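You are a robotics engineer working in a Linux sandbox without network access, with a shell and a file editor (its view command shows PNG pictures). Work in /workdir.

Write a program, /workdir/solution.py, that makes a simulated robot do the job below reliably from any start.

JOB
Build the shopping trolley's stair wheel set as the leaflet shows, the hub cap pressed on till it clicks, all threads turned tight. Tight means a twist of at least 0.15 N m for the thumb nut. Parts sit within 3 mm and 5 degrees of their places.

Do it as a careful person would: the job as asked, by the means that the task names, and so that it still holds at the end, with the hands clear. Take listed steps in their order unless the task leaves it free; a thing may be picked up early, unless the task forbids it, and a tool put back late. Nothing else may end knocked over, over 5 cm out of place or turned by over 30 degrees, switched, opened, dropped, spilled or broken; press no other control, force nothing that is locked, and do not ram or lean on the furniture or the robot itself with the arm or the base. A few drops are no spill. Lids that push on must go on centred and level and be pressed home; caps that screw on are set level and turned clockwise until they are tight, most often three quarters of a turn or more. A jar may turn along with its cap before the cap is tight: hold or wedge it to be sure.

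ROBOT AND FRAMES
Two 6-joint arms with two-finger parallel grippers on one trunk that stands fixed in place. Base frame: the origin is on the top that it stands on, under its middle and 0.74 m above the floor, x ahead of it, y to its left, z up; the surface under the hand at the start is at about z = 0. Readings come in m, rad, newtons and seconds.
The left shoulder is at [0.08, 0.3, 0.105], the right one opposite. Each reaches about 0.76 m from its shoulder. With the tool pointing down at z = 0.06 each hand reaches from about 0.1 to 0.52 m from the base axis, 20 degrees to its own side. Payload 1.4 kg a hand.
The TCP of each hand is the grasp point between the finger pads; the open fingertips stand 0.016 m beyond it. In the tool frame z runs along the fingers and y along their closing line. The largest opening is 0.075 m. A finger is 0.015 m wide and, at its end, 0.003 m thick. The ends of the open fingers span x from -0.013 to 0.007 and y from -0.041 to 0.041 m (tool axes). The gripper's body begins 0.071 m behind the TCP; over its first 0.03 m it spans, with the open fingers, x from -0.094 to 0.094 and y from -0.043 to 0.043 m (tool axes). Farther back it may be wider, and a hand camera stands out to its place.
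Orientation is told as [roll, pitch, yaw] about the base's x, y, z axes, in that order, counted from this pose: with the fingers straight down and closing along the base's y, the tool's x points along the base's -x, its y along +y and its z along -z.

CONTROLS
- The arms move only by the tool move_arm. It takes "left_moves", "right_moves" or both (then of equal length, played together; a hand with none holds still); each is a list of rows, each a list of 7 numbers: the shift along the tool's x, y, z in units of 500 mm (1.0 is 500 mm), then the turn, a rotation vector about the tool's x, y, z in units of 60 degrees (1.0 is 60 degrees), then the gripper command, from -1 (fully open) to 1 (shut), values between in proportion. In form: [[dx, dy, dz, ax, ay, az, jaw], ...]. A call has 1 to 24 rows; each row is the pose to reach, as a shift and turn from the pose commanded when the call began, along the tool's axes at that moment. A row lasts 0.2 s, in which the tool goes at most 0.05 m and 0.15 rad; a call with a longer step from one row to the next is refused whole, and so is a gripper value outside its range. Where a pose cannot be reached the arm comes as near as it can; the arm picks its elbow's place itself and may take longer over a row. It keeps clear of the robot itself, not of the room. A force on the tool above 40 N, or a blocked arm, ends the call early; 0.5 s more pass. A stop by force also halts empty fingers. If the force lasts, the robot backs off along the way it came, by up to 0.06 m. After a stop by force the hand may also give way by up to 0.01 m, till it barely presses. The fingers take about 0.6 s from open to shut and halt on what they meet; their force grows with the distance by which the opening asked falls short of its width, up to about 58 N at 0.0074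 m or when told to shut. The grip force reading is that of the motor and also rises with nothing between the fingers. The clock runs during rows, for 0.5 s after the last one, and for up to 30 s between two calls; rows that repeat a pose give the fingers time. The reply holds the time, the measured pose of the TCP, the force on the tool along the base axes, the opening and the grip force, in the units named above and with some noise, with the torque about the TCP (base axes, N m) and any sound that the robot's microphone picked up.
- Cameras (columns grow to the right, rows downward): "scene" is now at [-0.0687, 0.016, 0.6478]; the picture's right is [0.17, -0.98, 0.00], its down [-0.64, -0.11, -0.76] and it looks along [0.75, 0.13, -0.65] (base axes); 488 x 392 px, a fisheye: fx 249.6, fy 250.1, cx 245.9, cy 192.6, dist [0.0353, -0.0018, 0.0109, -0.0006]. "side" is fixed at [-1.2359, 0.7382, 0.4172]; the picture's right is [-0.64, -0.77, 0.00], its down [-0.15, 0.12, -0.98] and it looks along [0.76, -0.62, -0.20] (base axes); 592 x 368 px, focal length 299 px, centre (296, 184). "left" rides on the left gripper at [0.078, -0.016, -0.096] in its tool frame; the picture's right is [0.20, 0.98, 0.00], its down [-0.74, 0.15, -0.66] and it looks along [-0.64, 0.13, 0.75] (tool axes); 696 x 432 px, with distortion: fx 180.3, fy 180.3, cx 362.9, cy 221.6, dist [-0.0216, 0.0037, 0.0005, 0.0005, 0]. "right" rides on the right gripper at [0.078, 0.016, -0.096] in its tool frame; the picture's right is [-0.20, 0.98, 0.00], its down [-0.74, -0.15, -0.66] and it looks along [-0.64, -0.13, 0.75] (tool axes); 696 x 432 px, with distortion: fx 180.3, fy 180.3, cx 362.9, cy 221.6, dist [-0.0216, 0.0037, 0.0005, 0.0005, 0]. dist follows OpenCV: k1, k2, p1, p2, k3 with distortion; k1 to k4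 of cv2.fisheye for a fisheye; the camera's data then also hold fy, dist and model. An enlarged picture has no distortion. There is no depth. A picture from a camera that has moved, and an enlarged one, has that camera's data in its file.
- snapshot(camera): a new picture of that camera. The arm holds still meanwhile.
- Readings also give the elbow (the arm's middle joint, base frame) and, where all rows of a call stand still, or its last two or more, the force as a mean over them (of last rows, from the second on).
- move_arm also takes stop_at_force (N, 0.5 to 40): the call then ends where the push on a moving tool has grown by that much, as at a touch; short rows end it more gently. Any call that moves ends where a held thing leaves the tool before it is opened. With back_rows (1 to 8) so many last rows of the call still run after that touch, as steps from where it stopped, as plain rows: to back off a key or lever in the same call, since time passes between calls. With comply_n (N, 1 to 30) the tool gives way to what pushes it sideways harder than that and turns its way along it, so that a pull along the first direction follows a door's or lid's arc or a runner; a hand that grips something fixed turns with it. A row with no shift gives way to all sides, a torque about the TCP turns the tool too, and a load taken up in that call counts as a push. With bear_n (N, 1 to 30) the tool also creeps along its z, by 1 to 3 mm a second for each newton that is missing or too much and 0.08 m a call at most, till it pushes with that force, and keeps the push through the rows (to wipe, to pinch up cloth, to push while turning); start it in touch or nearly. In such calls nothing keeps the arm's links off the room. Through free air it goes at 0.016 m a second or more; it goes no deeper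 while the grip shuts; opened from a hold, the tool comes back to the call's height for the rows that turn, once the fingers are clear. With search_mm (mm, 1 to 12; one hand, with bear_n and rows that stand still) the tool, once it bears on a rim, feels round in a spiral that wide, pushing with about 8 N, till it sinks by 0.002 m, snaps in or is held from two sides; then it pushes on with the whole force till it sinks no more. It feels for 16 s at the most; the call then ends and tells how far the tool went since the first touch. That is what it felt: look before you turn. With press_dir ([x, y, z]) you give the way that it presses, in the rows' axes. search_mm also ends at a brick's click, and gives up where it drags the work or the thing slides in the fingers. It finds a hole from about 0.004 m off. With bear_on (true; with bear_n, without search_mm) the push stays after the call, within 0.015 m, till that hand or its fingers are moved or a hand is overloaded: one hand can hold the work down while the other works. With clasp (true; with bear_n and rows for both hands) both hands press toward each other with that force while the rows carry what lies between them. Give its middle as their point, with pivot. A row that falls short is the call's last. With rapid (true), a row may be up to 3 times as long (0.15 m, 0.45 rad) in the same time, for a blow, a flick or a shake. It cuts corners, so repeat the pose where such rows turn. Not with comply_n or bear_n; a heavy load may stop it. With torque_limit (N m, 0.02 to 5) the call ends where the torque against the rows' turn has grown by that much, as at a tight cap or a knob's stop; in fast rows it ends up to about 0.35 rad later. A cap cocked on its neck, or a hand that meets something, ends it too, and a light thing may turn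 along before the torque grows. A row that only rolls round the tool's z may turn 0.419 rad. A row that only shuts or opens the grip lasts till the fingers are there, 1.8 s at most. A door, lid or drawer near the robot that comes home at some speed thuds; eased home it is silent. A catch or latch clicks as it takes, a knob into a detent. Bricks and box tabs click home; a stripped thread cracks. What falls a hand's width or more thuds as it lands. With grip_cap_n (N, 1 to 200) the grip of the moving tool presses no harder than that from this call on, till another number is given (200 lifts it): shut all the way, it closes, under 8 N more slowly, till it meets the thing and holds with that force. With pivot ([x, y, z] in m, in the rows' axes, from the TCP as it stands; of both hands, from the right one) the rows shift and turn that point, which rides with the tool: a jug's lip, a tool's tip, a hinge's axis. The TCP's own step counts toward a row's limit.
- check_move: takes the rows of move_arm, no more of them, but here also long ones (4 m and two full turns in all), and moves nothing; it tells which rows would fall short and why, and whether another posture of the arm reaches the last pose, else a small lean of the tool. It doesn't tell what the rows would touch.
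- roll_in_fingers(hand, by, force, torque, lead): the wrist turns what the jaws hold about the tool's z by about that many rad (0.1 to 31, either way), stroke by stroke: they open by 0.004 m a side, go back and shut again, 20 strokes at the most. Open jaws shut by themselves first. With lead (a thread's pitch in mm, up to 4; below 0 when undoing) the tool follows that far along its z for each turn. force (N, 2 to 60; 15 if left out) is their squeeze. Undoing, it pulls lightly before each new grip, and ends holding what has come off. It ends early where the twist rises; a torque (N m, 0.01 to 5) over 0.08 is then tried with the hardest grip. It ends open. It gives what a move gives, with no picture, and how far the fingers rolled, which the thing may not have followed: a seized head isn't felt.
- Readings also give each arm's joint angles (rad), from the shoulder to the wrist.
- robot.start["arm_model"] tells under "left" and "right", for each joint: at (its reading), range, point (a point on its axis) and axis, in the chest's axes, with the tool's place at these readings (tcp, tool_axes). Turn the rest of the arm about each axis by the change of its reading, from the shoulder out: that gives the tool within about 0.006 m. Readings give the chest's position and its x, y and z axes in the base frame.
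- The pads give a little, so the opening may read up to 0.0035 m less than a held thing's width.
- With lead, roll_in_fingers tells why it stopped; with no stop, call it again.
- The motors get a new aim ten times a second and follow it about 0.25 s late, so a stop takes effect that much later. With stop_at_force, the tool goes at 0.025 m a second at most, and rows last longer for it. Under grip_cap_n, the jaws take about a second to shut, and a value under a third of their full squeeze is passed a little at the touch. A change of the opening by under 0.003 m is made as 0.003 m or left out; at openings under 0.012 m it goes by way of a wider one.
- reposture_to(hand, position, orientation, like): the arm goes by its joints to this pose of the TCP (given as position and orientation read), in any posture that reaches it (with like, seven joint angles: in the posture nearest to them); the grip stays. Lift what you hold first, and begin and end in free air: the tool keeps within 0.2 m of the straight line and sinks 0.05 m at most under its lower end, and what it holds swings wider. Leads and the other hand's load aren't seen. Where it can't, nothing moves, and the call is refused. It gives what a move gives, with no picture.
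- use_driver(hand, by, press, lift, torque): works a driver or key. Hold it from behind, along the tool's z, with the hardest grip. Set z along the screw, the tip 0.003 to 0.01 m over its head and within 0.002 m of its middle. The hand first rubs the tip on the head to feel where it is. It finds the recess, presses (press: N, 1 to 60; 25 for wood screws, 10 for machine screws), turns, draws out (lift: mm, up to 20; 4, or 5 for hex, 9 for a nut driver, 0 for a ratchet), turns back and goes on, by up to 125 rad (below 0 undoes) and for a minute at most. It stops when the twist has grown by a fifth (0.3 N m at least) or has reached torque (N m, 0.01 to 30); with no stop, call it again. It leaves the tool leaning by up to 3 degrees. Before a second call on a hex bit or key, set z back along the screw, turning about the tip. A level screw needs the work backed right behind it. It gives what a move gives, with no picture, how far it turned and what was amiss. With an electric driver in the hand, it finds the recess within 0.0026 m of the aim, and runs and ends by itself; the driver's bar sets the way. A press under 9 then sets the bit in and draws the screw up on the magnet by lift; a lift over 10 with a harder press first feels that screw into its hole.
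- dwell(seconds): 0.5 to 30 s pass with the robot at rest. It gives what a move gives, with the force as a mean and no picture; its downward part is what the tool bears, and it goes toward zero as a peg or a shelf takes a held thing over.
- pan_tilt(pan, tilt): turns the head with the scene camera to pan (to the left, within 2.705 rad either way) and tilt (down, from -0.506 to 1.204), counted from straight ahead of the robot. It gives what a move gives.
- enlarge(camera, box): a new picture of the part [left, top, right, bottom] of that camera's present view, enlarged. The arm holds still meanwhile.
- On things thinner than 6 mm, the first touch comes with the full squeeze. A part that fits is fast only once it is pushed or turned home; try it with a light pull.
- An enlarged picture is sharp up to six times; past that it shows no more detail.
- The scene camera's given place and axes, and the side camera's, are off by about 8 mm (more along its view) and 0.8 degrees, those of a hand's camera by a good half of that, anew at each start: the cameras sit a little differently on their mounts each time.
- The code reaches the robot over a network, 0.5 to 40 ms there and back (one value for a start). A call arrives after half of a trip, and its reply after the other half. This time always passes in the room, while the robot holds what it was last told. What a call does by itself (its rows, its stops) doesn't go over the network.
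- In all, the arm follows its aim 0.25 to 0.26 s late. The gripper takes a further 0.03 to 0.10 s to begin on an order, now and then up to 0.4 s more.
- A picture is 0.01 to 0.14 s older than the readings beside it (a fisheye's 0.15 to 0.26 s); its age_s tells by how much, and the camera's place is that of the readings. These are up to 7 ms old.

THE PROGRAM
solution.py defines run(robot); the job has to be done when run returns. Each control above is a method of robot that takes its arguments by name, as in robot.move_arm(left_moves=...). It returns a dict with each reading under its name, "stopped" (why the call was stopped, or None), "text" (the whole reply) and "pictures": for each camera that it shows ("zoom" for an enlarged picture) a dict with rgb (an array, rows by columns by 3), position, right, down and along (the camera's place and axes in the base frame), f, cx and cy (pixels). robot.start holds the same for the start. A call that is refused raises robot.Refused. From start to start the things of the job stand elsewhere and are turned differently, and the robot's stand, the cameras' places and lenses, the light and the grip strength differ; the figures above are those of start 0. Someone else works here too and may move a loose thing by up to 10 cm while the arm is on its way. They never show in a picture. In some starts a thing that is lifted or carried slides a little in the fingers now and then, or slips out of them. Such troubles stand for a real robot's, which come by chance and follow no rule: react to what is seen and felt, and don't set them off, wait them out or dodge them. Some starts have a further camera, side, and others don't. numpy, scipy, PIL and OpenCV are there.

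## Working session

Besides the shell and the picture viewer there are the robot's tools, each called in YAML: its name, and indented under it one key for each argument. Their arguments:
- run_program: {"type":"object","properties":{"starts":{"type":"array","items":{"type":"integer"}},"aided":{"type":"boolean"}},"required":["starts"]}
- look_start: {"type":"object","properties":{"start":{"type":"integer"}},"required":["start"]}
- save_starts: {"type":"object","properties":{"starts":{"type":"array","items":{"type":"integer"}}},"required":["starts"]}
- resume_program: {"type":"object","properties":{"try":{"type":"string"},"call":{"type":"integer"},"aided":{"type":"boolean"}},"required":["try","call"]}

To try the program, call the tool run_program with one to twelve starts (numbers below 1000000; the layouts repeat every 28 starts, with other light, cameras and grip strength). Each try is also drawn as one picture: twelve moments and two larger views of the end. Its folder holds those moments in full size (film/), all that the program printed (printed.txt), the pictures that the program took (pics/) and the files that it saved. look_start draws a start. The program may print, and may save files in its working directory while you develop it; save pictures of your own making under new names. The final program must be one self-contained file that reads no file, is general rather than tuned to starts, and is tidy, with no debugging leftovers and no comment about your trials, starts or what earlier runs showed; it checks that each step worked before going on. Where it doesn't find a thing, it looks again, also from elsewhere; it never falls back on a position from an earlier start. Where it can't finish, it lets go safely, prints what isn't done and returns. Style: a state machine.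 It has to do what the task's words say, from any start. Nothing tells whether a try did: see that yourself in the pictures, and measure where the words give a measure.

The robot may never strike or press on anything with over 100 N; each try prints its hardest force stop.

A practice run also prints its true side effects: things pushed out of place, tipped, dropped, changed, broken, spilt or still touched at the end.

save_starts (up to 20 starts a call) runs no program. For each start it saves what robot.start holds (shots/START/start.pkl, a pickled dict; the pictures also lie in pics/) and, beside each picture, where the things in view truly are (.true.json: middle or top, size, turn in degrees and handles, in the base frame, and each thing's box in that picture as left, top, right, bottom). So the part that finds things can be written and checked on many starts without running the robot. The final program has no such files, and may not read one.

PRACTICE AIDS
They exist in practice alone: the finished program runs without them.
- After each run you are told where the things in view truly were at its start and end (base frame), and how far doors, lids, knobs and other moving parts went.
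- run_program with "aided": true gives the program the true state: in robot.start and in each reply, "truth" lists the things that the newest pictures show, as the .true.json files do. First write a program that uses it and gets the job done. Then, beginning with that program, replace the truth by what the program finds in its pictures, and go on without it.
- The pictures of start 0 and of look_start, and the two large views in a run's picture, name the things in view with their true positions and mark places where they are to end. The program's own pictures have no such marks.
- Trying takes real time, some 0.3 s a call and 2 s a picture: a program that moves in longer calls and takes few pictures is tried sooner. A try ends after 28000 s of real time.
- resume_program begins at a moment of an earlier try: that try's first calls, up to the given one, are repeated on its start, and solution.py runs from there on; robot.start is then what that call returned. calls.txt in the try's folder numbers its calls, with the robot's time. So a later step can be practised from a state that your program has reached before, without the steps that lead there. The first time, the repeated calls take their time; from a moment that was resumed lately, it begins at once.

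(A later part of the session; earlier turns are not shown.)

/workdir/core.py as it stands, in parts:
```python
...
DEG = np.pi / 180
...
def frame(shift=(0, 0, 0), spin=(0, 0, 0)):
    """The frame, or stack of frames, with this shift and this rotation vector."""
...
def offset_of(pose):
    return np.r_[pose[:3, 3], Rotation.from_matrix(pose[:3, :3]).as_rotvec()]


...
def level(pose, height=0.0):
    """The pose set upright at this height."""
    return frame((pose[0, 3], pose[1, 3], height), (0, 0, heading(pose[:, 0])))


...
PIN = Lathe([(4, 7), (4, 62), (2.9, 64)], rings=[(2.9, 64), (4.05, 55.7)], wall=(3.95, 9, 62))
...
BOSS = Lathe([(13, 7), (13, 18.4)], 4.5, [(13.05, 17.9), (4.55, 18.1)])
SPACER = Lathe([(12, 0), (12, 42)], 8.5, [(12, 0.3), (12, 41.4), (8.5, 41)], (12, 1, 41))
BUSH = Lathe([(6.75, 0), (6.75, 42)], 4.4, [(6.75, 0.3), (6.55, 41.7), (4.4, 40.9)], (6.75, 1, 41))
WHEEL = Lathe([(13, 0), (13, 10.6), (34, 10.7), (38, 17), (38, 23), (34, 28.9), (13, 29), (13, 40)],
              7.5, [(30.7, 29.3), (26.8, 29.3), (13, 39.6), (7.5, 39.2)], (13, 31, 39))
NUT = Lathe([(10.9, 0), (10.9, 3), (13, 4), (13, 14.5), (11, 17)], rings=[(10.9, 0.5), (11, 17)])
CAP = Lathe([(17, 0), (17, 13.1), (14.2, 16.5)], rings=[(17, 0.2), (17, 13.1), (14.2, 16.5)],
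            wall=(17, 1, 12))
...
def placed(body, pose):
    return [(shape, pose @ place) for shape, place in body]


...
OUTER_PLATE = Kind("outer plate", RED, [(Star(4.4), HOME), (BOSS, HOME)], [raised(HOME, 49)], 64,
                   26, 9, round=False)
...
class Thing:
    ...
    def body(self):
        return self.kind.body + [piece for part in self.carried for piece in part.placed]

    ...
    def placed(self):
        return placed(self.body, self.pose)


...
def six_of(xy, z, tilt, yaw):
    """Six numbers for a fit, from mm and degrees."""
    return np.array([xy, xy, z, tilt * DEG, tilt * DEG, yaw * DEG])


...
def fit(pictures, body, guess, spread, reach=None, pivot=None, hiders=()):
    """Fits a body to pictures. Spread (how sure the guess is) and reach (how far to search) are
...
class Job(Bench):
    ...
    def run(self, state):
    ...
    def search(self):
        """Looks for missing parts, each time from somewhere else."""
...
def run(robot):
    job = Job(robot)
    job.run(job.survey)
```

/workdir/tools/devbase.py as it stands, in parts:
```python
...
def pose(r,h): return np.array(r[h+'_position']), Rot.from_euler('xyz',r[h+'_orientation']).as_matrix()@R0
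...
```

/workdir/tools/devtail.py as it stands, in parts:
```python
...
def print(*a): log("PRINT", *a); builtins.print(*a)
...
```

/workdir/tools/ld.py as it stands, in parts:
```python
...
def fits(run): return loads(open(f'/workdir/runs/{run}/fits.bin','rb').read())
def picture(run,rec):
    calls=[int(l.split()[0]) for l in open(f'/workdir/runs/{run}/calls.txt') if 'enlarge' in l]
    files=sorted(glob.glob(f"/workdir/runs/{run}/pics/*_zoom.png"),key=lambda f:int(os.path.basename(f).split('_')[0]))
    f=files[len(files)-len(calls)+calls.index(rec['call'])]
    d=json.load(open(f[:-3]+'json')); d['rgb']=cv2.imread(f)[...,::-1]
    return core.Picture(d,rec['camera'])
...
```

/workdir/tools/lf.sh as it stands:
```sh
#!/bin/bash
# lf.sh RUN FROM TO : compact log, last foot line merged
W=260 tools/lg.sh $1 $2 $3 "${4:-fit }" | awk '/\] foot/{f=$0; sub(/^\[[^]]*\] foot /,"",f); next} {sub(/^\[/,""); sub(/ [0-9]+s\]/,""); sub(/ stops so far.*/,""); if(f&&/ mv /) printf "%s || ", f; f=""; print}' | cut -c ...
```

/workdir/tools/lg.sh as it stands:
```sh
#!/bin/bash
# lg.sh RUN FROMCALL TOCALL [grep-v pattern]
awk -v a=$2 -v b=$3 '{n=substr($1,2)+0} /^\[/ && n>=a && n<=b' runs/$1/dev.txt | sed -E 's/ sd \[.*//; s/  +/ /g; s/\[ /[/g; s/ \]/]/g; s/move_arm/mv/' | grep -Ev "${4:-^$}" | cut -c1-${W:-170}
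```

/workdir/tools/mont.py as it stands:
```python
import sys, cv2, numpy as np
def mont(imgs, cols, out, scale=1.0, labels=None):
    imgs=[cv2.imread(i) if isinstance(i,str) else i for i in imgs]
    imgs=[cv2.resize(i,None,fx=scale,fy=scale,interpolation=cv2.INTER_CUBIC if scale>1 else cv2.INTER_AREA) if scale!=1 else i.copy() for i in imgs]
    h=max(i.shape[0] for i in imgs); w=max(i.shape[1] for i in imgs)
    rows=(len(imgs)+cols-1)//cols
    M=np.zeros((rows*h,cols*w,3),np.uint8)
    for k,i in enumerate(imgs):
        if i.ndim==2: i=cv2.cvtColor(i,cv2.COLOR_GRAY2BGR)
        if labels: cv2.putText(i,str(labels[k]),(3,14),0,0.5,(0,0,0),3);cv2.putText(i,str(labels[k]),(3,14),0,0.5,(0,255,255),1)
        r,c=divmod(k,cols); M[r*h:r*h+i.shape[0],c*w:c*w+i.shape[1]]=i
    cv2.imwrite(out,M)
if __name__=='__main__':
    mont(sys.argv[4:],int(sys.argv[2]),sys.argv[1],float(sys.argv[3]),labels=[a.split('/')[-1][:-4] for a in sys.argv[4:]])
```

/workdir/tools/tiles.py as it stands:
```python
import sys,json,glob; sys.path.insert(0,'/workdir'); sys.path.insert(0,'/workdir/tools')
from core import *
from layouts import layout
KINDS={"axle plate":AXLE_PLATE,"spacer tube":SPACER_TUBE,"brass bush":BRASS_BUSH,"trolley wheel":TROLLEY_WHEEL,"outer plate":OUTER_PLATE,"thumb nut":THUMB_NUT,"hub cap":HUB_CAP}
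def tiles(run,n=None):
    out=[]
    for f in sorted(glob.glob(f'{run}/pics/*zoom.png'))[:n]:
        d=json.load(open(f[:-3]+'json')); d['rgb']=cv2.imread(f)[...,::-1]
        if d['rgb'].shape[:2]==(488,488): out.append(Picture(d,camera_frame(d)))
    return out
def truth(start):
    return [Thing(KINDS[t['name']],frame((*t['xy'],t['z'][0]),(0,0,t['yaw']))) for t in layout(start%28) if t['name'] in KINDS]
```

```bash
cd /workdir && ls runs/025_start58/fit*_c74[45]* runs/025_start58/fit*_c756* runs/025_start58/fit*_c714*; W=220 tools/lg.sh 025_start58 704 720 "mv |foot"; W=220 tools/lg.sh 025_start58 742 756 "mv |foot"; grep -n "held \[" runs/025_start58/dev.txt | awk -F'[][]' '{split($2,a," "); if (a[1]>700 && a[1]<1150) print a[1], $4}' | head -50
```

```text
runs/025_start58/fit317_c714.jpg
runs/025_start58/fit318_c714.jpg
runs/025_start58/fit319_c714.jpg
runs/025_start58/fit336_c744.jpg
runs/025_start58/fit337_c745.jpg
runs/025_start58/fit338_c745.jpg
runs/025_start58/fit339_c756.jpg
runs/025_start58/fit340_c756.jpg
runs/025_start58/fit341_c756.jpg
[704 629s] fit 313 sight<approach match 0.94 n 66 step [-9.4 8.03 12.31 -0.02 0.25 -0.]
[704 629s] fit 314 sight<approach match 0.91 n 64 step [-4.55 -0.6 0.64 -0.17 0.16 -0.]
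[707 631s] fit 315 sight<approach match 0.84 n 59 step [-6.46 12.5 14.45 -1.51 -0.73 0.]
[707 631s] fit 316 sight<approach match 0.96 n 67 step [-0.86 2.1 1.85 -0.23 -0.11 0.]
[707 631s] part T(13,-5,1.9|z12 y-58) grip 0.008560023758453994 24.0
[707 631s] STATE grasp brass bush
[714 638s] fit 317 fit_held<<genexpr> match 0.85 n 46 step [1. -0.32 0.05 -0.16 -0.49 0.]
[714 638s] fit 318 fit_held<<genexpr> match 0.98 n 51 step [0.19 -0.17 1.3 -0.07 0.29 0.]
[714 638s] SLID 0.17768975172013768 [-0.07 -0.21 -1.26 0.29 0.04 0.03]
[714 638s] fit 319 fit_held<sight_held match 0.87 n 47 step [0.65 -0.14 0.04 -0.12 -0.61 0.]
[714 638s] held [15.59 -0.2 40.93 -90.52 -131.75 19.07] bias -1.0
[716 640s] fit 320 fit_held<<genexpr> match 0.85 n 45 step [0.03 0.04 0.01 -0.1 0.05 0.]
[716 640s] fit 321 fit_held<<genexpr> match 0.92 n 49 step [-0.19 0.07 0.34 -0.08 0.27 0.]
[716 640s] held [15.65 -0.11 40.93 -90.54 -131.72 19.22] bias -1.0
[716 640s] STATE bring brass bush
[719 644s] fit 322 fit_held<<genexpr> match 0.91 n 48 step [0. -0.05 0.01 0.03 0.04 -0.]
[719 644s] fit 323 fit_held<<genexpr> match 1.00 n 53 step [-0.19 -0.01 0.3 0.05 0.23 -0.]
[719 644s] held [15.68 -0.17 40.92 -90.5 -131.69 19.22] bias -1.0
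[720 644s] fit 324 sight<sight_axle match 0.89 n 401 step [-1.07 -0.34 -0.33 -0.1 0.03 0.09]
[720 644s] STATE align brass bush
[742 657s] fit 335 sight<sight_axle match 0.90 n 397 step [0.03 -0.04 0.08 -0.11 0. 0.01]
[744 658s] fit 336 sight<sight_axle match 0.89 n 397 step [0.51 0.33 -0.02 -0.11 0. 0.09]
[745 658s] fit 337 fit_held<<genexpr> match 0.91 n 48 step [-0.01 0.01 0.01 0.02 -0. -0.]
[745 658s] fit 338 fit_held<<genexpr> match 1.00 n 53 step [-0.2 0.05 0.3 0.05 0.18 -0.]
[745 658s] held [15.67 -0.18 40.93 -90.49 -131.69 19.19] bias -1.0
[745 658s] STATE enter brass bush
[756 668s] fit 339 fit_held<<genexpr> match 0.92 n 49 step [0.02 -0. 0. 0.02 0.34 -0.]
[756 668s] fit 340 fit_held<<genexpr> match 0.98 n 52 step [-0.13 0.03 0.22 0.05 0.5 -0.]
[756 668s] SLID -0.9582183134429911 [-0.03 0.09 -0.14 0.45 0.22 -0.02]
[756 668s] fit 341 fit_held<sight_held match 0.85 n 47 step [0.65 -0.16 0.03 -0.11 -0.57 0.]
[756 668s] held [16.17 -0.28 40.16 -90.56 -131.75 19.22] bias -1.0
714   15.59   -0.2    40.93  -90.52 -131.75   19.07
716   15.65   -0.11   40.93  -90.54 -131.72   19.22
719   15.68   -0.17   40.92  -90.5  -131.69   19.22
745   15.67   -0.18   40.93  -90.49 -131.69   19.19
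756   16.17   -0.28   40.16  -90.56 -131.75   19.22
764   16.11   -0.26   40.2   -90.64 -131.84   19.19
774   16.21   -0.3    40.    -90.63 -131.84   19.17
782   16.17   -0.28   40.04  -90.71 -131.92   19.16
793   17.45   -0.3    39.31  -89.59 -130.35   20.56
801   17.42   -0.29   39.35  -89.67 -130.43   20.56
812   17.46   -0.28   39.35  -89.65 -130.39   20.66
819   17.46   -0.28   39.36  -89.64 -130.38   20.65
849   17.47   -0.29   39.36  -89.62 -130.35   20.66
861   17.88   -0.29   39.11  -89.19 -129.78   21.11
875   17.86   -0.3    39.15  -89.25 -129.84   21.1 
888   18.46   -0.36   38.74  -88.68 -129.06   21.69
898   18.74   -0.39   38.15  -87.77 -127.72   22.98
910   19.43   -0.37   37.81  -87.12 -126.78   23.82
920   19.13   -0.33   38.52  -87.86 -127.94   22.6 
932   19.23   -0.36   38.35  -87.82 -127.92   22.54
939   19.16   -0.32   38.41  -87.91 -128.01   22.53
945   19.22   -0.37   38.32  -87.9  -127.99   22.57
957   19.41   -0.35   38.26  -87.83 -127.82   22.86
967   19.51   -0.35   38.14  -87.71 -127.68   22.93
979   19.85   -0.4    37.51  -86.74 -126.24   24.27
987   19.94   -0.4    37.42  -86.71 -126.11   24.58
1000   20.56   -0.34   37.44  -86.74 -126.29   24.15
1014   20.63   -0.35   37.48  -86.56 -126.08   24.25
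1027   20.51   -0.35   37.59  -86.55 -126.1    24.15
1034   20.41   -0.34   37.83  -86.42 -125.95   24.2 
1040   20.52   -0.34   37.66  -86.46 -125.99   24.19
1054   21.14   -0.4    37.14  -85.93 -125.27   24.76
1058   21.06   -0.37   37.32  -85.85 -125.16   24.85
1072   21.01   -0.4    37.41  -85.79 -125.09   24.86
1092   21.2    -0.44   37.25  -85.72 -124.98   24.95
1105   21.1    -0.36   37.29  -85.8  -125.09   24.88
1113   21.07   -0.39   37.37  -85.77 -125.03   24.97
```

```bash
cd /workdir && python3 tools/mont.py /tmp/m.jpg 2 1 runs/025_start58/fit316_c707.jpg runs/025_start58/fit336_c744.jpg runs/025_start58/fit337_c745.jpg runs/025_start58/fit338_c745.jpg
```

```text
(no output)
```

View /tmp/m.jpg

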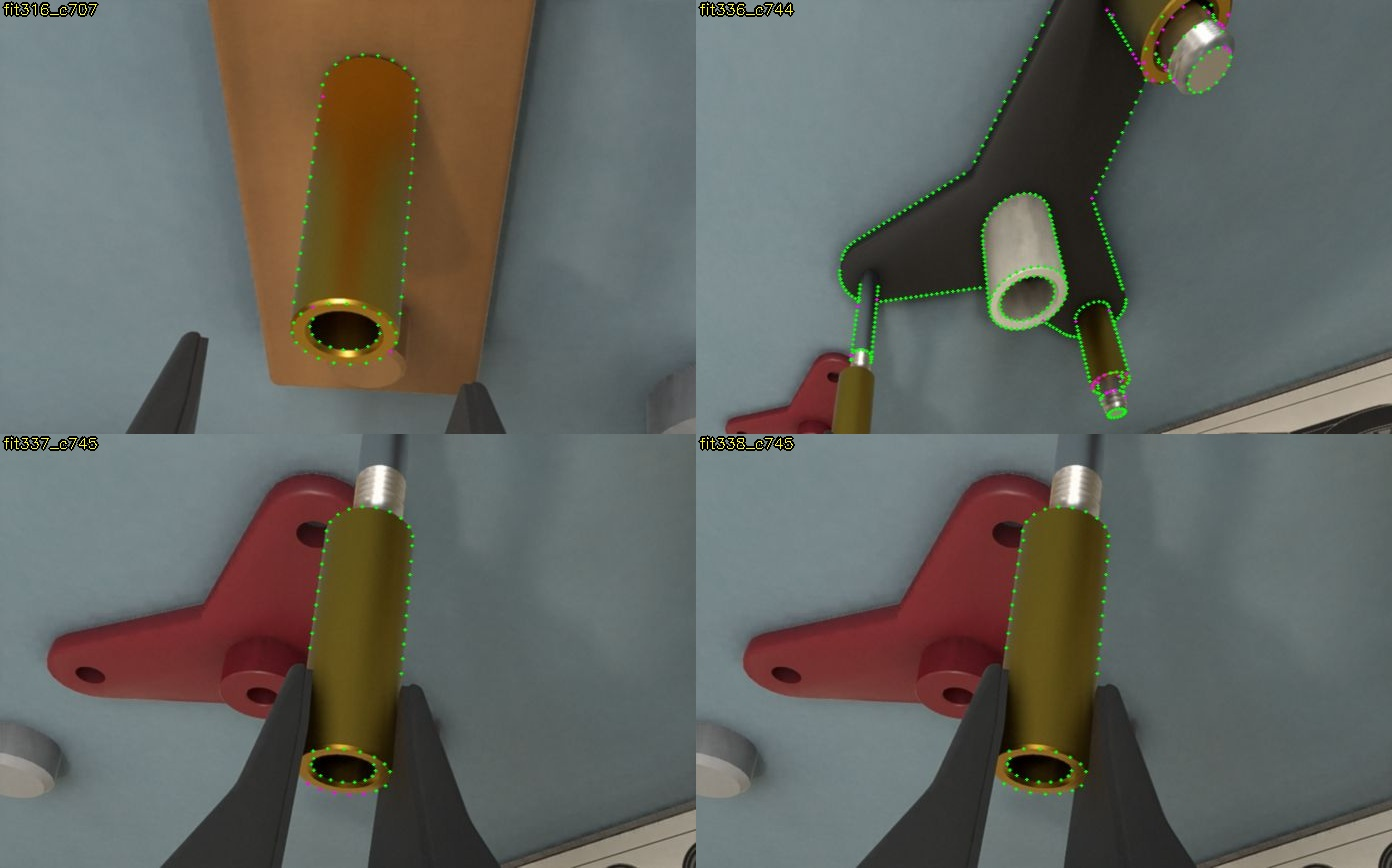

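```bash
cd /workdir && W2=150 tools/lf.sh 025_start58 1112 1152 | cut -c1-140; cat > /tmp/b1.py <<'E'
import sys,re,glob,numpy as np
from collections import defaultdict
D=defaultdict(list)
for f in sorted(glob.glob('/workdir/runs/025_*/dev.txt')):
    kind=None;first=False
    for l in open(f):
        m=re.search(r'STATE (\w+) (.*)',l)
        if m:
            if m[1]=='grasp': kind=m[2].strip(); first=True
        m=re.search(r'part T\(([-\d]+),([-\d]+),([-\d.]+)\|.* grip (\S+) (\S+)',l)
        if m: dz=float(m[3]); lean=float(m[5])
        m=re.search(r'held \[.*bias ([-\d.]+)',l)
        if m and first: first=False; D[kind].append((f[-10:-8],float(m[1]),dz,lean))
for k,v in D.items(): print(k,' '.join(f"{a}:{b:.1f}/{c:.1f}{'L%d'%d if d else ''}" for a,b,c,d in v))
E
python3 /tmp/b1.py
```

```text
1113 SLID -0.2180559896445402 [0.31 -0.64 -0.53 0.73 0.33 -0.03]
1113 held [21.07 -0.39 37.37 -85.77 -125.03 24.97] bias -1.0
1113 STATE enter brass bush
[0.16 0.47 65.13 0.08 0.15 0.07] push 0.0 || 1114 mv 2 [295.4 24.7 106.7] F [0.1, 0.2, 1.3] M [0.03, 0.05, -0.02] w 12.7 27.8 
[-0.9 0.44 64.81 0.23 0.1 0.02] push 1.3 || 1115 mv 2 [296.5 24. 106.5] F [1.4, 0.7, 1.9] M [0.05, 0.06, 0.04] w 12.7 28.7 
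[-0. -0.8 64.69 -0.05 -0. 0.02] push 1.9 || 1116 mv 2 [295.8 25.4 100.3] F [-0.5, 0.2, 0.2] M [0.07, 0.03, 0.08] w 12.7 28.1 
1116 STATE push_home brass bush
[-0.3 1.13 58.41 0.31 0.17 0.04] push 0.2 || 1117 mv 3 [296.3 24.6 92.1] F [0.9, 0.5, 1.0] M [0.05, 0.04, 0.01] w 12.7 28.4 
[0.04 0.21 50.19 0.1 0.1 -0.02] push 1.0 || 1118 mv 3 [296.7 24.4 83.4] F [-0.2, -0.6, -0.4] M [0.04, 0.01, -0.01] w 12.7 28.4 
[0.6 -0.01 41.57 -0.05 -0. 0.02] push -0.4 || 1119 mv 3 [295.9 24.3 76.6] F [-0.2, 0.2, -0.2] M [0.02, 0.02, -0.01] w 12.7 28.4 
[-0.11 0.12 34.78 -0.25 -0.12 -0.08] push -0.2 || 1120 mv 3 [296.6 24.2 67.6] F [0.3, -0.8, 0.4] M [0.05, 0.06, 0.02] w 12.7 28.1 
[0.61 0.13 25.72 -0.04 -0.05 -0.07] push 0.4 || 1121 mv 3 [296.2 23.9 60.2] F [-0.3, -0.9, 0.2] M [0.04, 0.03, 0.01] w 12.7 28.3 
[0.29 0.08 18.32 -0.14 -0.08 -0.06] push 0.2 || 1122 mv 3 [296.1 23.9 51.8] F [0.2, -0.5, 1.6] M [0.03, 0.03, 0.0] w 12.7 28.3 
[0.26 0.26 9.91 -0.14 -0.08 -0.07] push 1.6 || 1123 mv 2 [296.2 23.4 50.4] F [0.2, -0.4, 1.7] M [0.06, 0.07, -0.02] w 12.7 28.5 
[0.25 -0.34 8.56 -0.31 -0.14 -0.07] push 1.7 || 1124 mv 2 [297. 22. 50.1] F [-0.5, 2.0, 4.1] M [0.0, 0.04, -0.01] w 12.7 28.1 
[0.72 -1.99 8.18 -0.45 -0.39 -0.13] push 4.1 || 1125 mv 2 [299.4 19.3 49.7] F [-2.5, 2.5, 3.4] M [-0.03, 0.06, -0.03] w 12.7 28.6 
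[2.44 -5.76 7.94 -1.21 -0.63 0.15] push 3.4 || 1126 mv 3 [300.3 20.1 49.3] F [-3.6, 2.9, 5.3] M [-0.02, 0.0, -0.03] w 12.7 28.4 
[3.59 -5.38 7.58 -1.4 -0.6 0.26] push 5.3 || 1127 mv 3 [299.4 19.4 49.4] F [-0.7, 0.2, 6.4] M [0.07, 0.11, -0.04] w 12.7 27.8 
[2.44 -5.85 7.66 -1.46 -0.62 0.08] push 6.4 || 1128 mv 2 [298.9 19.1 49.3] F [-0.1, 1.1, 8.3] M [0.04, 0.14, -0.04] w 12.7 28.5 
[1.87 -5.82 7.52 -1.26 -0.65 0.02] push 8.3 || 1129 mv 2 [299.5 19.6 49.2] F [-1.0, 2.6, 8.9] M [-0.07, 0.03, 0.0] w 12.7 28.3 
[2.58 -5.57 7.49 -1.25 -0.55 0.08] push 8.9 || 1130 mv 2 [299.6 19.6 49.1] F [-1.8, 1.3, 10.5] M [0.0, 0.09, -0.03] w 12.7 28.2 
[2.7 -5.56 7.39 -1.24 -0.55 0.2] push 10.5 || 1131 mv 2 [299.3 19.2 49.] F [-2.3, 2.9, 11.5] M [-0.12, 0.0, -0.08] w 12.7 28.0 
[2.33 -5.82 7.26 -1.21 -0.63 0.15] push 11.5 || 1132 mv 2 [299.4 19.2 48.9] F [-2.7, 3.5, 12.6] M [-0.15, -0.04, 0.03] w 12.7 28.3 
[2.36 -5.96 7.16 -1.35 -0.58 0.08] push 12.6 || 1133 mv 2 [300.2 19.1 48.7] F [-2.4, 1.6, 14.8] M [-0.01, 0.05, 0.03] w 12.7 28.8 
[3.16 -6.42 7.02 -1.51 -0.64 0.19] push 14.8 || 1134 mv 3 [299.7 18.4 48.6] F [-3.8, 5.4, 13.7] M [-0.26, -0.05, -0.04] w 12.7 28.4 
[2.41 -6.76 6.86 -1.29 -0.56 0.08] push 13.7 || 1135 mv 3 [299.8 18.3 48.5] F [-3.3, 2.6, 16.0] M [-0.14, -0.02, -0.02] w 12.7 28.3 
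[2.48 -6.88 6.76 -1.29 -0.56 0.08] push 16.0 || 1136 mv 3 [300.2 18.6 48.3] F [-2.8, 3.4, 17.2] M [-0.08, -0.06, -0.03] w 12.7 28.2 
[3.07 -6.75 6.62 -1.41 -0.6 0.15] push 17.2 || 1137 mv 2 [299.9 18.4 47.9] F [-3.1, 5.4, 18.1] M [-0.14, 0.01, 0.0] w 12.7 28.0 
[2.62 -6.89 6.17 -1.4 -0.6 0.08] push 18.1 || 1138 mv 2 [299.9 18.7 46.8] F [-2.5, 2.7, 20.0] M [-0.19, -0.06, 0.0] w 12.7 28.3 
[2.74 -6.56 5.06 -1.4 -0.59 0.19] push 20.0 || 1139 mv 2 [300.4 19. 45.5] F [-3.4, 2.7, 20.7] M [-0.16, -0.06, 0.0] w 12.7 28.1 
[3.29 -6.39 3.77 -1.36 -0.53 0.17] push 20.7 || 1140 mv 2 [298.8 18. 44.] F [-1.5, 3.6, 22.2] M [-0.19, -0.05, -0.09] w 12.7 27.9 
[1.42 -6.7 2.17 -1.23 -0.54 -0.03] push 22.2 || 1141 mv 2 [300.2 19. 43.9] F [-3.5, 3.8, 21.7] M [-0.19, -0.12, 0.02] w 12.7 28.2 
[3.08 -6.23 2.15 -1.27 -0.45 0.2] push 21.7 || 1142 mv 2 [299.9 18.4 42.3] F [-3.9, 4.4, 22.2] M [-0.24, -0.07, -0.03] w 12.7 28.6 
[2.56 -6.47 0.46 -1. -0.36 0.03] push 22.2 || 1143 mv 2 [299.4 19.3 40.6] F [-2.8, 3.5, 23.4] M [-0.27, -0.06, -0.03] w 12.7 28.0 
[2.48 -5.4 -1.24 -0.97 -0.45 0.11] push 23.4 || 1144 mv 2 [299.2 19.2 39.7] F [-3.9, 4.1, 24.1] M [-0.22, -0.04, -0.05] w 12.7 28.2 
[2.14 -5.47 -2.14 -1. -0.36 0.04] push 24.1 || 1145 mv 2 [299.2 20. 38.7] F [-3.8, 4.2, 25.3] M [-0.29, -0.11, 0.01] w 12.7 28.6 
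[2.42 -4.61 -3.1 -0.89 -0.33 0.15] push 25.3 || 1146 mv 2 [299.5 18.9 29.9] F [-0.8, 2.3, 21.7] M [-0.16, -0.09, -0.02] w 12.7 28.2 
[2.31 -5.24 -12.09 -0.41 -0.11 0.12] push 21.7 || 1147 mv 16 [302.9 14.4 37.] F [0.1, -0.6, 1.9] M [0.02, 0.0, 0.01] w 12.7 27.7 
1148 mv 3 [303.5 15.1 37.] F [0.5, -1.4, -1.1] M [0.02, -0.02, -0.03] w 12.7 27.8 
1148 STATE release brass bush
[5.22 -11.24 -4.68 -1.96 -0.53 0.31] push -1.1 || 1149 mv 1 [303.2 14.8 37.] F [0.6, -1.0, 0.0] M [0.02, -0.03, 0.01] w 25.7 0.1 
1150 mv 5 [303.1 17. 64.5] F [-0.2, -0.5, -1.3] M [-0.06, -0.01, 0.03] w 25.7 0.0 
1150 STATE inspect brass bush
1152 SITS brass bush [0.01 0.26 0.33 0.12 -0.09 0.] T(14,-5,0.0|z7 y-33)
1152 STATE choose brass bush
1152 STATE approach wheel
spacer tube 57:0.6/0.6 58:0.5/0.3L36 62:0.9/0.2 66:0.2/0.1 73:0.7/0.5 77:-0.4/0.3 79:0.4/0.4 81:0.2/0.3
brass bush 57:1.1/0.3 57:1.7/0.3 57:1.8/0.3 58:-0.4/1.6 58:0.6/2.1L12 58:-1.0/1.9L24 62:2.0/0.2 62:1.9/0.3 62:1.6/0.3 66:1.4/0.3 66:0.9/0.3 66:1.0/0.4 73:2.0/0.3 73:2.0/0.3 73:2.0/0.3 77:0.6/0.3 77:0.7/0.3 77:0.9/0.3 79:1.7/0.3 79:2.0/0.3 79:1.5/0.3 81:1.5/0.3 81:1.5/0.3 81:1.7/0.3
wheel 57:-0.0/-0.0 57:-0.0/-0.4 57:-0.4/-0.7 58:0.4/0.8 58:0.6/0.6 58:0.3/0.3 62:0.4/1.2 62:0.2/1.3 62:0.1/0.5 66:-0.0/0.2 66:-0.0/0.5 66:0.1/1.0 73:0.9/0.5 73:0.5/-0.1 73:0.5/-0.9L12 77:0.0/0.6 77:0.2/1.1 77:-0.1/1.3 79:0.0/-0.2 79:-0.0/0.2 79:-0.2/-0.4 81:0.0/0.3 81:0.1/0.3 81:-0.0/0.1
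outer plate 57:-0.0/0.1 58:0.6/0.5L12 62:-0.1/0.1 66:-0.0/0.0 73:0.3/0.1 77:-0.1/0.4L18 79:-0.1/-0.0 81:0.2/-0.0
thumb nut 57:-1.3/-0.2 58:0.0/-0.0 58:0.4/0.1 58:0.2/-0.0 62:0.4/0.1 62:0.2/0.1 62:0.1/-0.1 66:-0.1/-0.1 66:-0.3/0.0 66:0.3/0.1 73:0.2/-0.2 73:0.3/-0.1 73:-0.2/-0.7 77:-0.1/0.1 77:0.0/-0.0 77:-0.1/-0.1 79:-0.4/-0.1 79:0.1/-0.1 79:2.0/-0.4 81:-0.4/-0.1 81:0.1/-0.1 81:0.1/-0.3
hub cap 62:-0.2/-1.5 66:-0.5/0.5 73:-0.7/-0.1 77:0.9/-0.7L29 81:2.0/-1.5L18
```

```bash
cd /workdir && W2=175 tools/lf.sh 025_start57 455 484 "XXX" | sed -E 's/ M \[[^]]*\]//' | cut -c1-150; grep PRINT runs/025_start57/dev.txt
```

```text
460 stroke range [1.55 1.24 0.93 0.62 0.31 0. -0.31 -0.62 -0.93 -1.24 -1.55]
461 mv 24 [203.3 354.7 128.4] F [0.8, 0.1, 2.4] w 25.2 29.7 
462 mv 3 [200.5 354.5 95.7] F [0.9, 0.6, 0.4] w 25.2 29.7 
463 fit 203 fit_held<<genexpr> match 0.97 n 39 step [-0.03 -0. 0.03 0.02 -0.12 0.]
463 fit 204 fit_held<<genexpr> match 0.97 n 39 step [-0.35 0.05 0.47 0.07 -0.29 0.]
463 held [-0.28 -0.08 20.88 -8.13 179.53 -0.43] bias -1.3
464 fit 205 sight<sight_axle match 0.87 n 456 step [-0.46 -1.83 0.99 0.28 0.08 0.33]
464 STATE align thumb nut
[1.14 1.72 73.48 0.14 -0.17 -0.05] push 0.4 || 465 mv 3 [201.2 353.9 89.2] F [-0.6, -0.1, 0.2] w 25.2 29.9 
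466 fit 206 sight<sight_axle match 0.85 n 418 step [-0.63 0.58 0.88 0.26 0.08 -0.25]
[0.96 1.04 67.16 0.07 -0.16 0.01] push 0.2 || 467 mv 2 [202. 352.7 87.3] F [-2.1, 1.4, -0.4] w 24.8 28.9 
468 fit 207 sight<sight_axle match 0.63 n 307 step [-1.17 -0.35 0.82 -0.22 0.17 0.]
[0.53 0.73 65.42 0.05 -0.15 0.01] push -0.4 || 469 mv 2 [201.9 352.7 87.2] F [-1.3, 0.6, -1.3] w 24.8 29.2 
470 fit 208 sight<sight_axle match 0.60 n 293 step [0.04 0.03 0.96 -0.25 0.11 -0.02]
[0.58 0.84 65.1 0.11 -0.03 0.] push -1.3 || 471 mv 2 [202. 352.7 87.2] F [-0.9, 0.5, -0.3] w 24.8 29.2 
472 fit 209 sight<sight_axle match 0.63 n 307 step [0.07 0.02 0.99 -0.15 0.13 0.02]
[0.43 0.78 65.1 0.11 -0.03 0.] push -0.3 || 473 mv 2 [202. 352.8 87.2] F [-0.4, -0.3, -0.5] w 24.8 28.9 
474 fit 210 sight<sight_axle match 0.62 n 301 step [-0.07 -0.05 0.92 -0.24 0.18 -0.02]
[0.54 0.74 65.2 0.11 -0.03 -0.] push -0.5 || 475 mv 2 [203.1 352.3 88.2] F [-0.6, 0.1, -1.3] w 24.8 29.1 
476 fit 211 sight<sight_axle match 0.60 n 296 step [-0.3 0.02 0.68 -0.19 0.17 -0.1]
477 fit 212 fit_held<<genexpr> match 0.86 n 32 step [0.13 0.07 -0.01 0.04 -2.62 0.]
477 fit 213 fit_held<<genexpr> match 0.97 n 34 step [-0.14 0.1 0.2 0.17 -3.73 0.]
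477 SLID -1.16366731167723 [0.83 0.14 -0.17 0.17 -3.73 0.02]
477 fit 214 fit_held<sight_held match 0.75 n 27 step [0.94 -0.12 0.05 -0.01 0.44 0.]
477 held [-0.12 -0.13 19.77 -7.97 176.23 -0.41] bias -1.3
477 STATE enter thumb nut
[-0.24 -0.06 67.61 0.19 -3.43 0.01] push -1.3 || 478 mv 2 [204.6 352.8 87.6] F [0.7, -0.7, 0.9] w 24.8 29.2 
[-0.59 -1.53 66.75 -0.66 -1.26 0.14] push 0.9 || 479 mv 2 [204.3 352.7 86.2] F [-1.4, -1.0, 2.0] w 24.8 29.2 
[-0.68 -1.06 65.25 -0.51 -0.75 0.1] push 2.0 || 480 mv 2 [204.2 353. 86.1] F [0.9, -2.1, 5.1] w 24.8 29.0 
[-0.43 -0.98 65.09 -0.47 -0.47 0.2] push 5.1 || 481 mv 2 [204.8 352.5 86.3] F [-2.9, -0.9, 6.7] w 24.8 29.2 
481 STATE catch_thread thumb nut
[-1.31 -1.24 65.11 -0.28 0.33 -0.37] push 6.7 || 482 mv 24 {'rapid': True} [196.7 363.3 84.2] F [0.5, 0.8, 4.8] w 24.8 28.8 
483 mv 1 {'rapid': True} [196.8 363.3 84.2] F [0.5, 0.8, 4.3] w 24.8 29.1 
483 STATE release thumb nut
[-5.93 -0.98 65.31 -0.04 1.69 0.46] push 4.3 || 484 mv 1 [198.1 361.2 81.] F [1.1, -0.1, 1.0] w 37.7 0.0 
[486 502s] PRINT In 'inspect': the thumb nut did not stay on.
[511 532s] PRINT In 'verify': the left arm stopped short: reach.
[538 566s] PRINT In 'verify': the left arm stopped short: reach.
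[571 607s] PRINT In 'verify': the left arm stopped short: reach.
[596 638s] PRINT In 'verify': the left arm stopped short: reach.
[646 702s] PRINT In 'verify': the left arm stopped short: reach.
[652 707s] PRINT In 'verify': the left arm stopped short: reach.
[657 716s] PRINT In 'finish': the left hand did not get to its place.
[657 716s] PRINT Not done: one thumb nut is not put on.
[657 716s] PRINT Not done: one thumb nut is not put on.
[657 716s] PRINT Not done: one thumb nut is not put on.
[657 716s] PRINT Not done: one hub cap is not put on.
```

```bash
cd /workdir && W=200 tools/lg.sh 025_start57 438 460 "foot|check" | sed -E 's/ M \[[^]]*\]//' ; ls runs/025_start57/ | grep -E "_c4(4[0-9]|5[0-9]|63|66|68|77)" | tr '\n' ' '
```

```text
[438 465s] mv 2 [349.8 327. 37.4] F [-0.5, 0.5, 0.0] w 44.4 0.1 
[439 465s] fit 198 sight<approach match 1.00 n 33 step [-0.1 -0.6 -0.16 -0.02 0.06 -0.]
[439 465s] part T(10,-0,-0.2|z0 y-60) grip -0.00030130645069689765 0.0
[439 465s] STATE grasp thumb nut
[440 466s] mv 4 [351. 327. 22.6] F [-0.1, -0.2, 0.4] w 44.4 0.1 
[441 467s] mv 2 [349. 326.1 20.4] F [0.8, 0.7, 0.8] w 44.4 0.1 
[442 468s] mv 2 [349. 325.3 20.5] F [-0.2, 0.0, 1.4] w 44.4 0.1 
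[443 469s] mv 2 [348.8 325.6 21.5] F [-1.5, 0.4, -0.6] w 44.4 0.1 
[444 470s] mv 2 [350.9 326. 22.8] F [0.7, -0.5, 0.6] w 44.4 0.0 
[445 471s] mv 2 [349.7 325.4 22.1] F [1.5, 1.5, -1.1] w 44.4 0.1 
[446 472s] mv 1 {'grip_cap_n': 30} [349.3 324.2 22.4] F [-3.5, 0.2, -0.4] w 25.2 28.9 
[447 472s] fit 199 fit_held<<genexpr> match 0.94 n 31 step [-0.03 -1.63 0.03 -0.12 0.21 0.]
[447 472s] fit 200 fit_held<<genexpr> match 0.88 n 29 step [-1.14 -1.38 1.36 -0.24 -0.92 0.]
[447 472s] held [-0.11 -0.08 20.82 8.14 -179.7 0.4] bias -1.3
[448 475s] mv 8 [349.1 324.6 52.7] F [0.1, 0.4, -0.9] w 25.2 29.3 
[449 475s] fit 201 fit_held<<genexpr> match 0.97 n 39 step [-0.06 -0.01 0.03 -0.02 -0.28 0.]
[449 475s] fit 202 fit_held<<genexpr> match 0.95 n 38 step [-0.45 0.05 0.55 0.04 -0.55 0.]
[449 475s] held [-0.23 -0.08 20.85 -8.14 179.65 -0.45] bias -1.3
[449 475s] STATE bring thumb nut
[460 475s] stroke range [1.55 1.24 0.93 0.62 0.31 0. -0.31 -0.62 -0.93 -1.24 -1.55]
fit199_c447.jpg fit200_c447.jpg fit201_c449.jpg fit202_c449.jpg fit203_c463.jpg fit204_c463.jpg fit206_c466.jpg fit207_c468.jpg fit212_c477.jpg fit213_c477.jpg fit214_c477.jpg 
```

```bash
cd /workdir/runs/025_start57 && python3 ../../tools/mont.py /tmp/m.jpg 2 1 fit199_c447.jpg fit203_c463.jpg fit206_c466.jpg fit207_c468.jpg fit213_c477.jpg fit214_c477.jpg
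```

```text
(no output)
```

View /tmp/m.jpg

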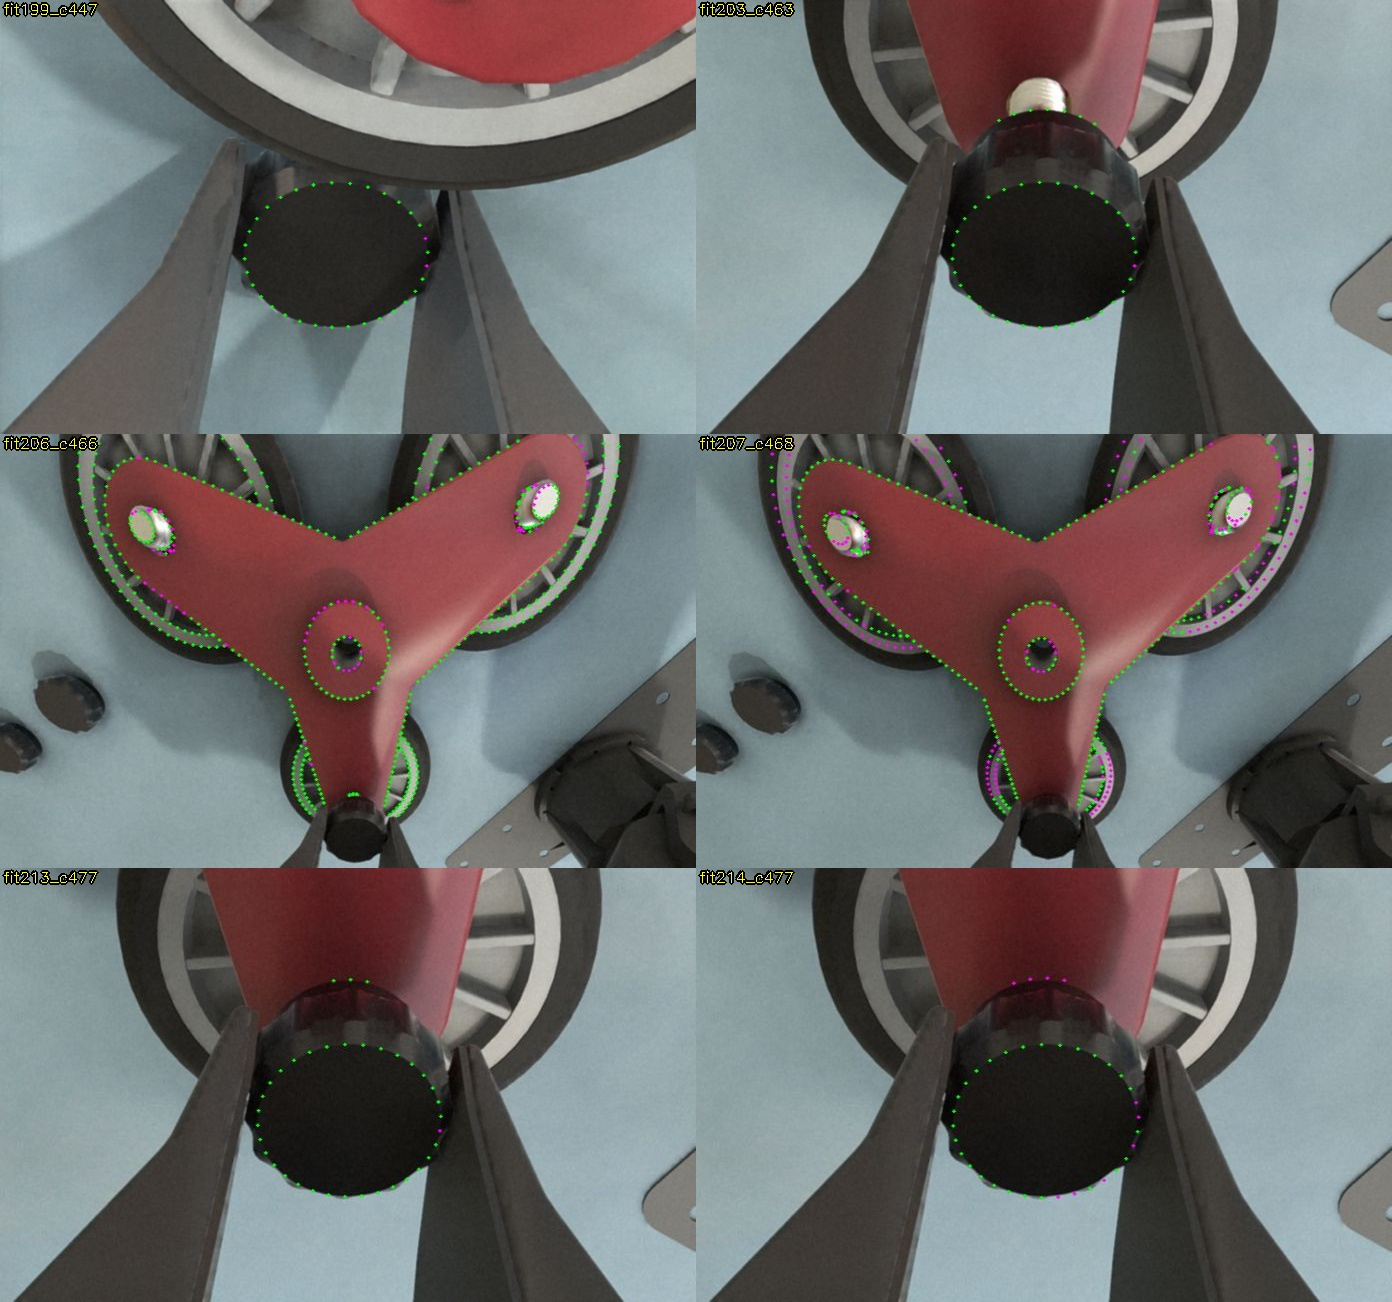

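```bash
cd /workdir && cat > /tmp/s1.py <<'E'
import sys; sys.path.insert(0,'/workdir/tools')
from ld import *
from core import *
from multiprocessing import Pool
np.set_printoptions(precision=2,suppress=True,linewidth=200)
def six(p): return offset_of(p)*[1,1,1,1/DEG,1/DEG,1/DEG]
def work(run):
    out=[]
    F=fits(run)
    recs=[r for r in F if 'sight_axle' in r['who'] and any(s is BOSS for s,_ in r['body'])]
    recs=recs[:8:2]+recs[12::max(1,len(recs)//5)][:5]
    for r in recs:
        p=picture(run,r); body=r['body']; pose=r['pose']
        wheels=[b for b in body if b[0] is WHEEL]; 
        top=placed(OUTER_PLATE.body,OUTER_PLATE.seats[0])
        pins=[b for b in body if b[0] is PIN]; base=body[:1]
        others=[b for b in body if b[0] in (NUT,SPACER,BUSH,CAP)]
        line=f"{run[-2:]} c{r['call']}"
        for name,b,h in (('top+pins+base',top+pins+base,wheels+others),('top',top,wheels+others+pins),('wheels',wheels,top+others+pins)):
            f=fit([p],b,level(pose),six_of(2,1.5,0.3,1),six_of(2,0,0,1),hiders=list(r['hiders'])+placed(h,pose))
            at=inv(level(pose))@f.pose@frame((0,0,60))
            line+=f" | {f.match:.2f} {f.count:3d} {at[:3,3]-(0,0,60)}"
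        out.append(line+f" was {(inv(level(pose))@pose@frame((0,0,60)))[:3,3]-(0,0,60)}")
    return out
if __name__=='__main__':
    for o in Pool(4).map(work,['025_start'+s for s in sys.argv[1:]]): print('\n'.join(o))
E
nproc; python3 /tmp/s1.py 57 62 79 66 | sed -E 's/\[ +/[/g; s/  +/ /g'
```

```text
2
57 c433 | 0.80 253 [0.86 -0.06 0.63] | 0.95 213 [0.79 -0.06 0.45] | 1.00 230 [-0.1 -0.29 0.63] was [0.36 -0.29 0.28]
57 c466 | 0.73 221 [0.64 -0.07 0.93] | 0.87 191 [0.64 -0.07 0.91] | 1.00 171 [-0.16 -0.22 1.03] was [0.08 -0.27 0.88]
57 c470 | 0.81 241 [0.53 0.43 1.28] | 0.93 201 [0.54 0.43 1.32] | 0.93 165 [1.75 0.96 2.01] was [0.11 0.26 0.96]
57 c474 | 0.79 236 [0.6 0.44 1.28] | 0.92 199 [0.61 0.43 1.3 ] | 0.94 167 [1.81 0.96 2. ] was [0.19 0.25 0.92]
62 c468 | 0.77 237 [-0.03 0.32 0.47] | 0.91 195 [0.08 0.27 0.46] | 1.00 225 [0.07 0.53 0.71] was [0.08 0.4 0.63]
62 c495 | 0.81 237 [0.38 0.36 1.33] | 0.94 188 [0.4 0.35 1.35] | 0.99 180 [0.37 0.47 1.62] was [0.39 0.5 1.33]
62 c499 | 0.80 210 [0.41 0.39 1.25] | 0.92 179 [0.42 0.37 1.23] | 0.99 169 [0.37 0.46 1.57] was [0.41 0.52 1.25]
62 c524 | 0.82 228 [0.33 0.46 1.58] | 0.96 188 [0.37 0.4 1.5 ] | 0.99 191 [0.32 0.51 1.8 ] was [0.32 0.59 1.37]
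62 c586 | 0.80 140 [0.42 0.32 0.78] | 0.83 125 [0.42 0.43 0.87] | 0.98 157 [0.19 0.48 1.01] was [0.28 0.45 0.69]
62 c709 | 0.78 110 [0.25 0.46 0.23] | 0.79 91 [0.3 0.44 0.27] | 0.95 193 [0.39 0.68 0.73] was [0.26 0.67 0.26]
62 c794 | 0.82 160 [0.35 0.38 0.57] | 0.82 150 [0.49 0.09 0.91] | 0.98 171 [-0.08 0.31 0.34] was [0.06 0.43 0.32]
62 c916 | 0.80 101 [0.36 0.14 1.06] | 0.78 89 [0.29 -0.17 0.72] | 0.93 191 [-0.17 0.51 1.29] was [-0.15 0.44 0.99]
62 c984 | 0.91 172 [0.13 0.01 1.19] | 0.92 161 [0.2 0.02 1.1 ] | 0.98 153 [-0.01 -0.18 1.49] was [0.32 0.08 0.67]
79 c568 | 0.79 237 [0.25 0.82 0.6 ] | 0.95 202 [0.18 0.81 0.49] | 1.00 223 [0.05 -0.49 0.79] was [-0.11 -0.32 0.72]
79 c604 | 0.73 221 [0.29 1.1 -0.08] | 0.88 196 [0.32 1.11 -0.03] | 0.99 181 [0.33 -0.22 0.44] was [0.12 -0.01 0.42]
79 c616 | 0.86 111 [0.29 0.29 0.75] | 0.88 110 [0.34 0.31 0.8 ] | 0.94 130 [-0.57 -0.15 0.26] was [-0.7 -0.25 0.2 ]
79 c651 | 0.78 140 [0.19 0.41 1.11] | 0.84 109 [0.38 0.32 0.91] | 0.96 153 [-0.1 -0.33 0.83] was [-0.11 -0.46 0.82]
79 c726 | 0.86 169 [1.25 -0.97 0.99] | 0.86 156 [0.98 -0.56 0.39] | 0.84 163 [0.02 -0.01 0.29] was [0.2 -0.33 -0.52]
79 c806 | 0.90 85 [1.45 0.18 0.85] | 0.88 78 [1.56 0.21 0.9 ] | 0.95 110 [0.27 0.44 0.37] was [0.14 -0.7 -0.11]
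79 c854 | 0.20 42 [-1.29 0.18 -0.58] | 0.20 39 [-0.12 -0.7 0.34] | 0.43 83 [-0.12 0.08 1.12] was [-0.28 -0.1 0.31]
79 c869 | 0.90 169 [0.26 -1.44 0.56] | 0.95 163 [0.26 -1.49 0.47] | 0.99 203 [0.55 -0.17 0.12] was [0.6 -0.44 0.52]
66 c476 | 0.81 270 [0.34 0.41 0.57] | 0.93 208 [0.41 0.44 0.45] | 1.00 221 [-0.12 -0.05 0.42] was [0.18 0.1 0.33]
66 c507 | 0.71 219 [0.6 0.36 1.32] | 0.76 168 [-0.04 1.02 0.3 ] | 0.98 191 [-0.24 0.33 0.32] was [-0.2 0.39 0.39]
66 c519 | 0.80 256 [-0.1 0.03 0.38] | 0.90 207 [-0.12 0.04 0.4 ] | 1.00 220 [-0.22 0.01 0.12] was [-0.31 -0.17 0.42]
66 c548 | 0.77 171 [0.04 0.22 0.84] | 0.88 161 [0.03 0.23 0.85] | 0.98 130 [-0.15 0.18 0.62] was [-0.23 -0.01 0.59]
66 c592 | 0.78 108 [0.01 0.15 0.86] | 0.86 107 [-0.03 -0.12 1.08] | 0.99 157 [-0.13 0.11 0.59] was [-0.11 0.1 0.55]
66 c674 | 0.89 175 [0.32 0.83 0.88] | 0.87 158 [0.17 0.53 0.48] | 0.92 168 [-0.34 0.11 -0.14] was [-0.18 0.25 0.35]
66 c784 | 0.90 125 [-0. 1.12 0.92] | 0.91 124 [-0. 1.11 0.92] | 0.97 103 [-0.06 0.27 0.09] was [-0.03 0.45 0.46]
66 c902 | 0.84 114 [0.33 0.19 1.05] | 0.84 113 [0.36 0.23 1.01] | 1.00 117 [0.12 0.09 0.31] was [0.12 0.02 0.5 ]
66 c997 | 0.92 92 [-0.02 0.12 0.1 ] | 0.95 83 [-0.04 0.13 0.09] | 0.99 157 [-0.07 0.01 0.05] was [-0.05 0.11 -0.17]
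```

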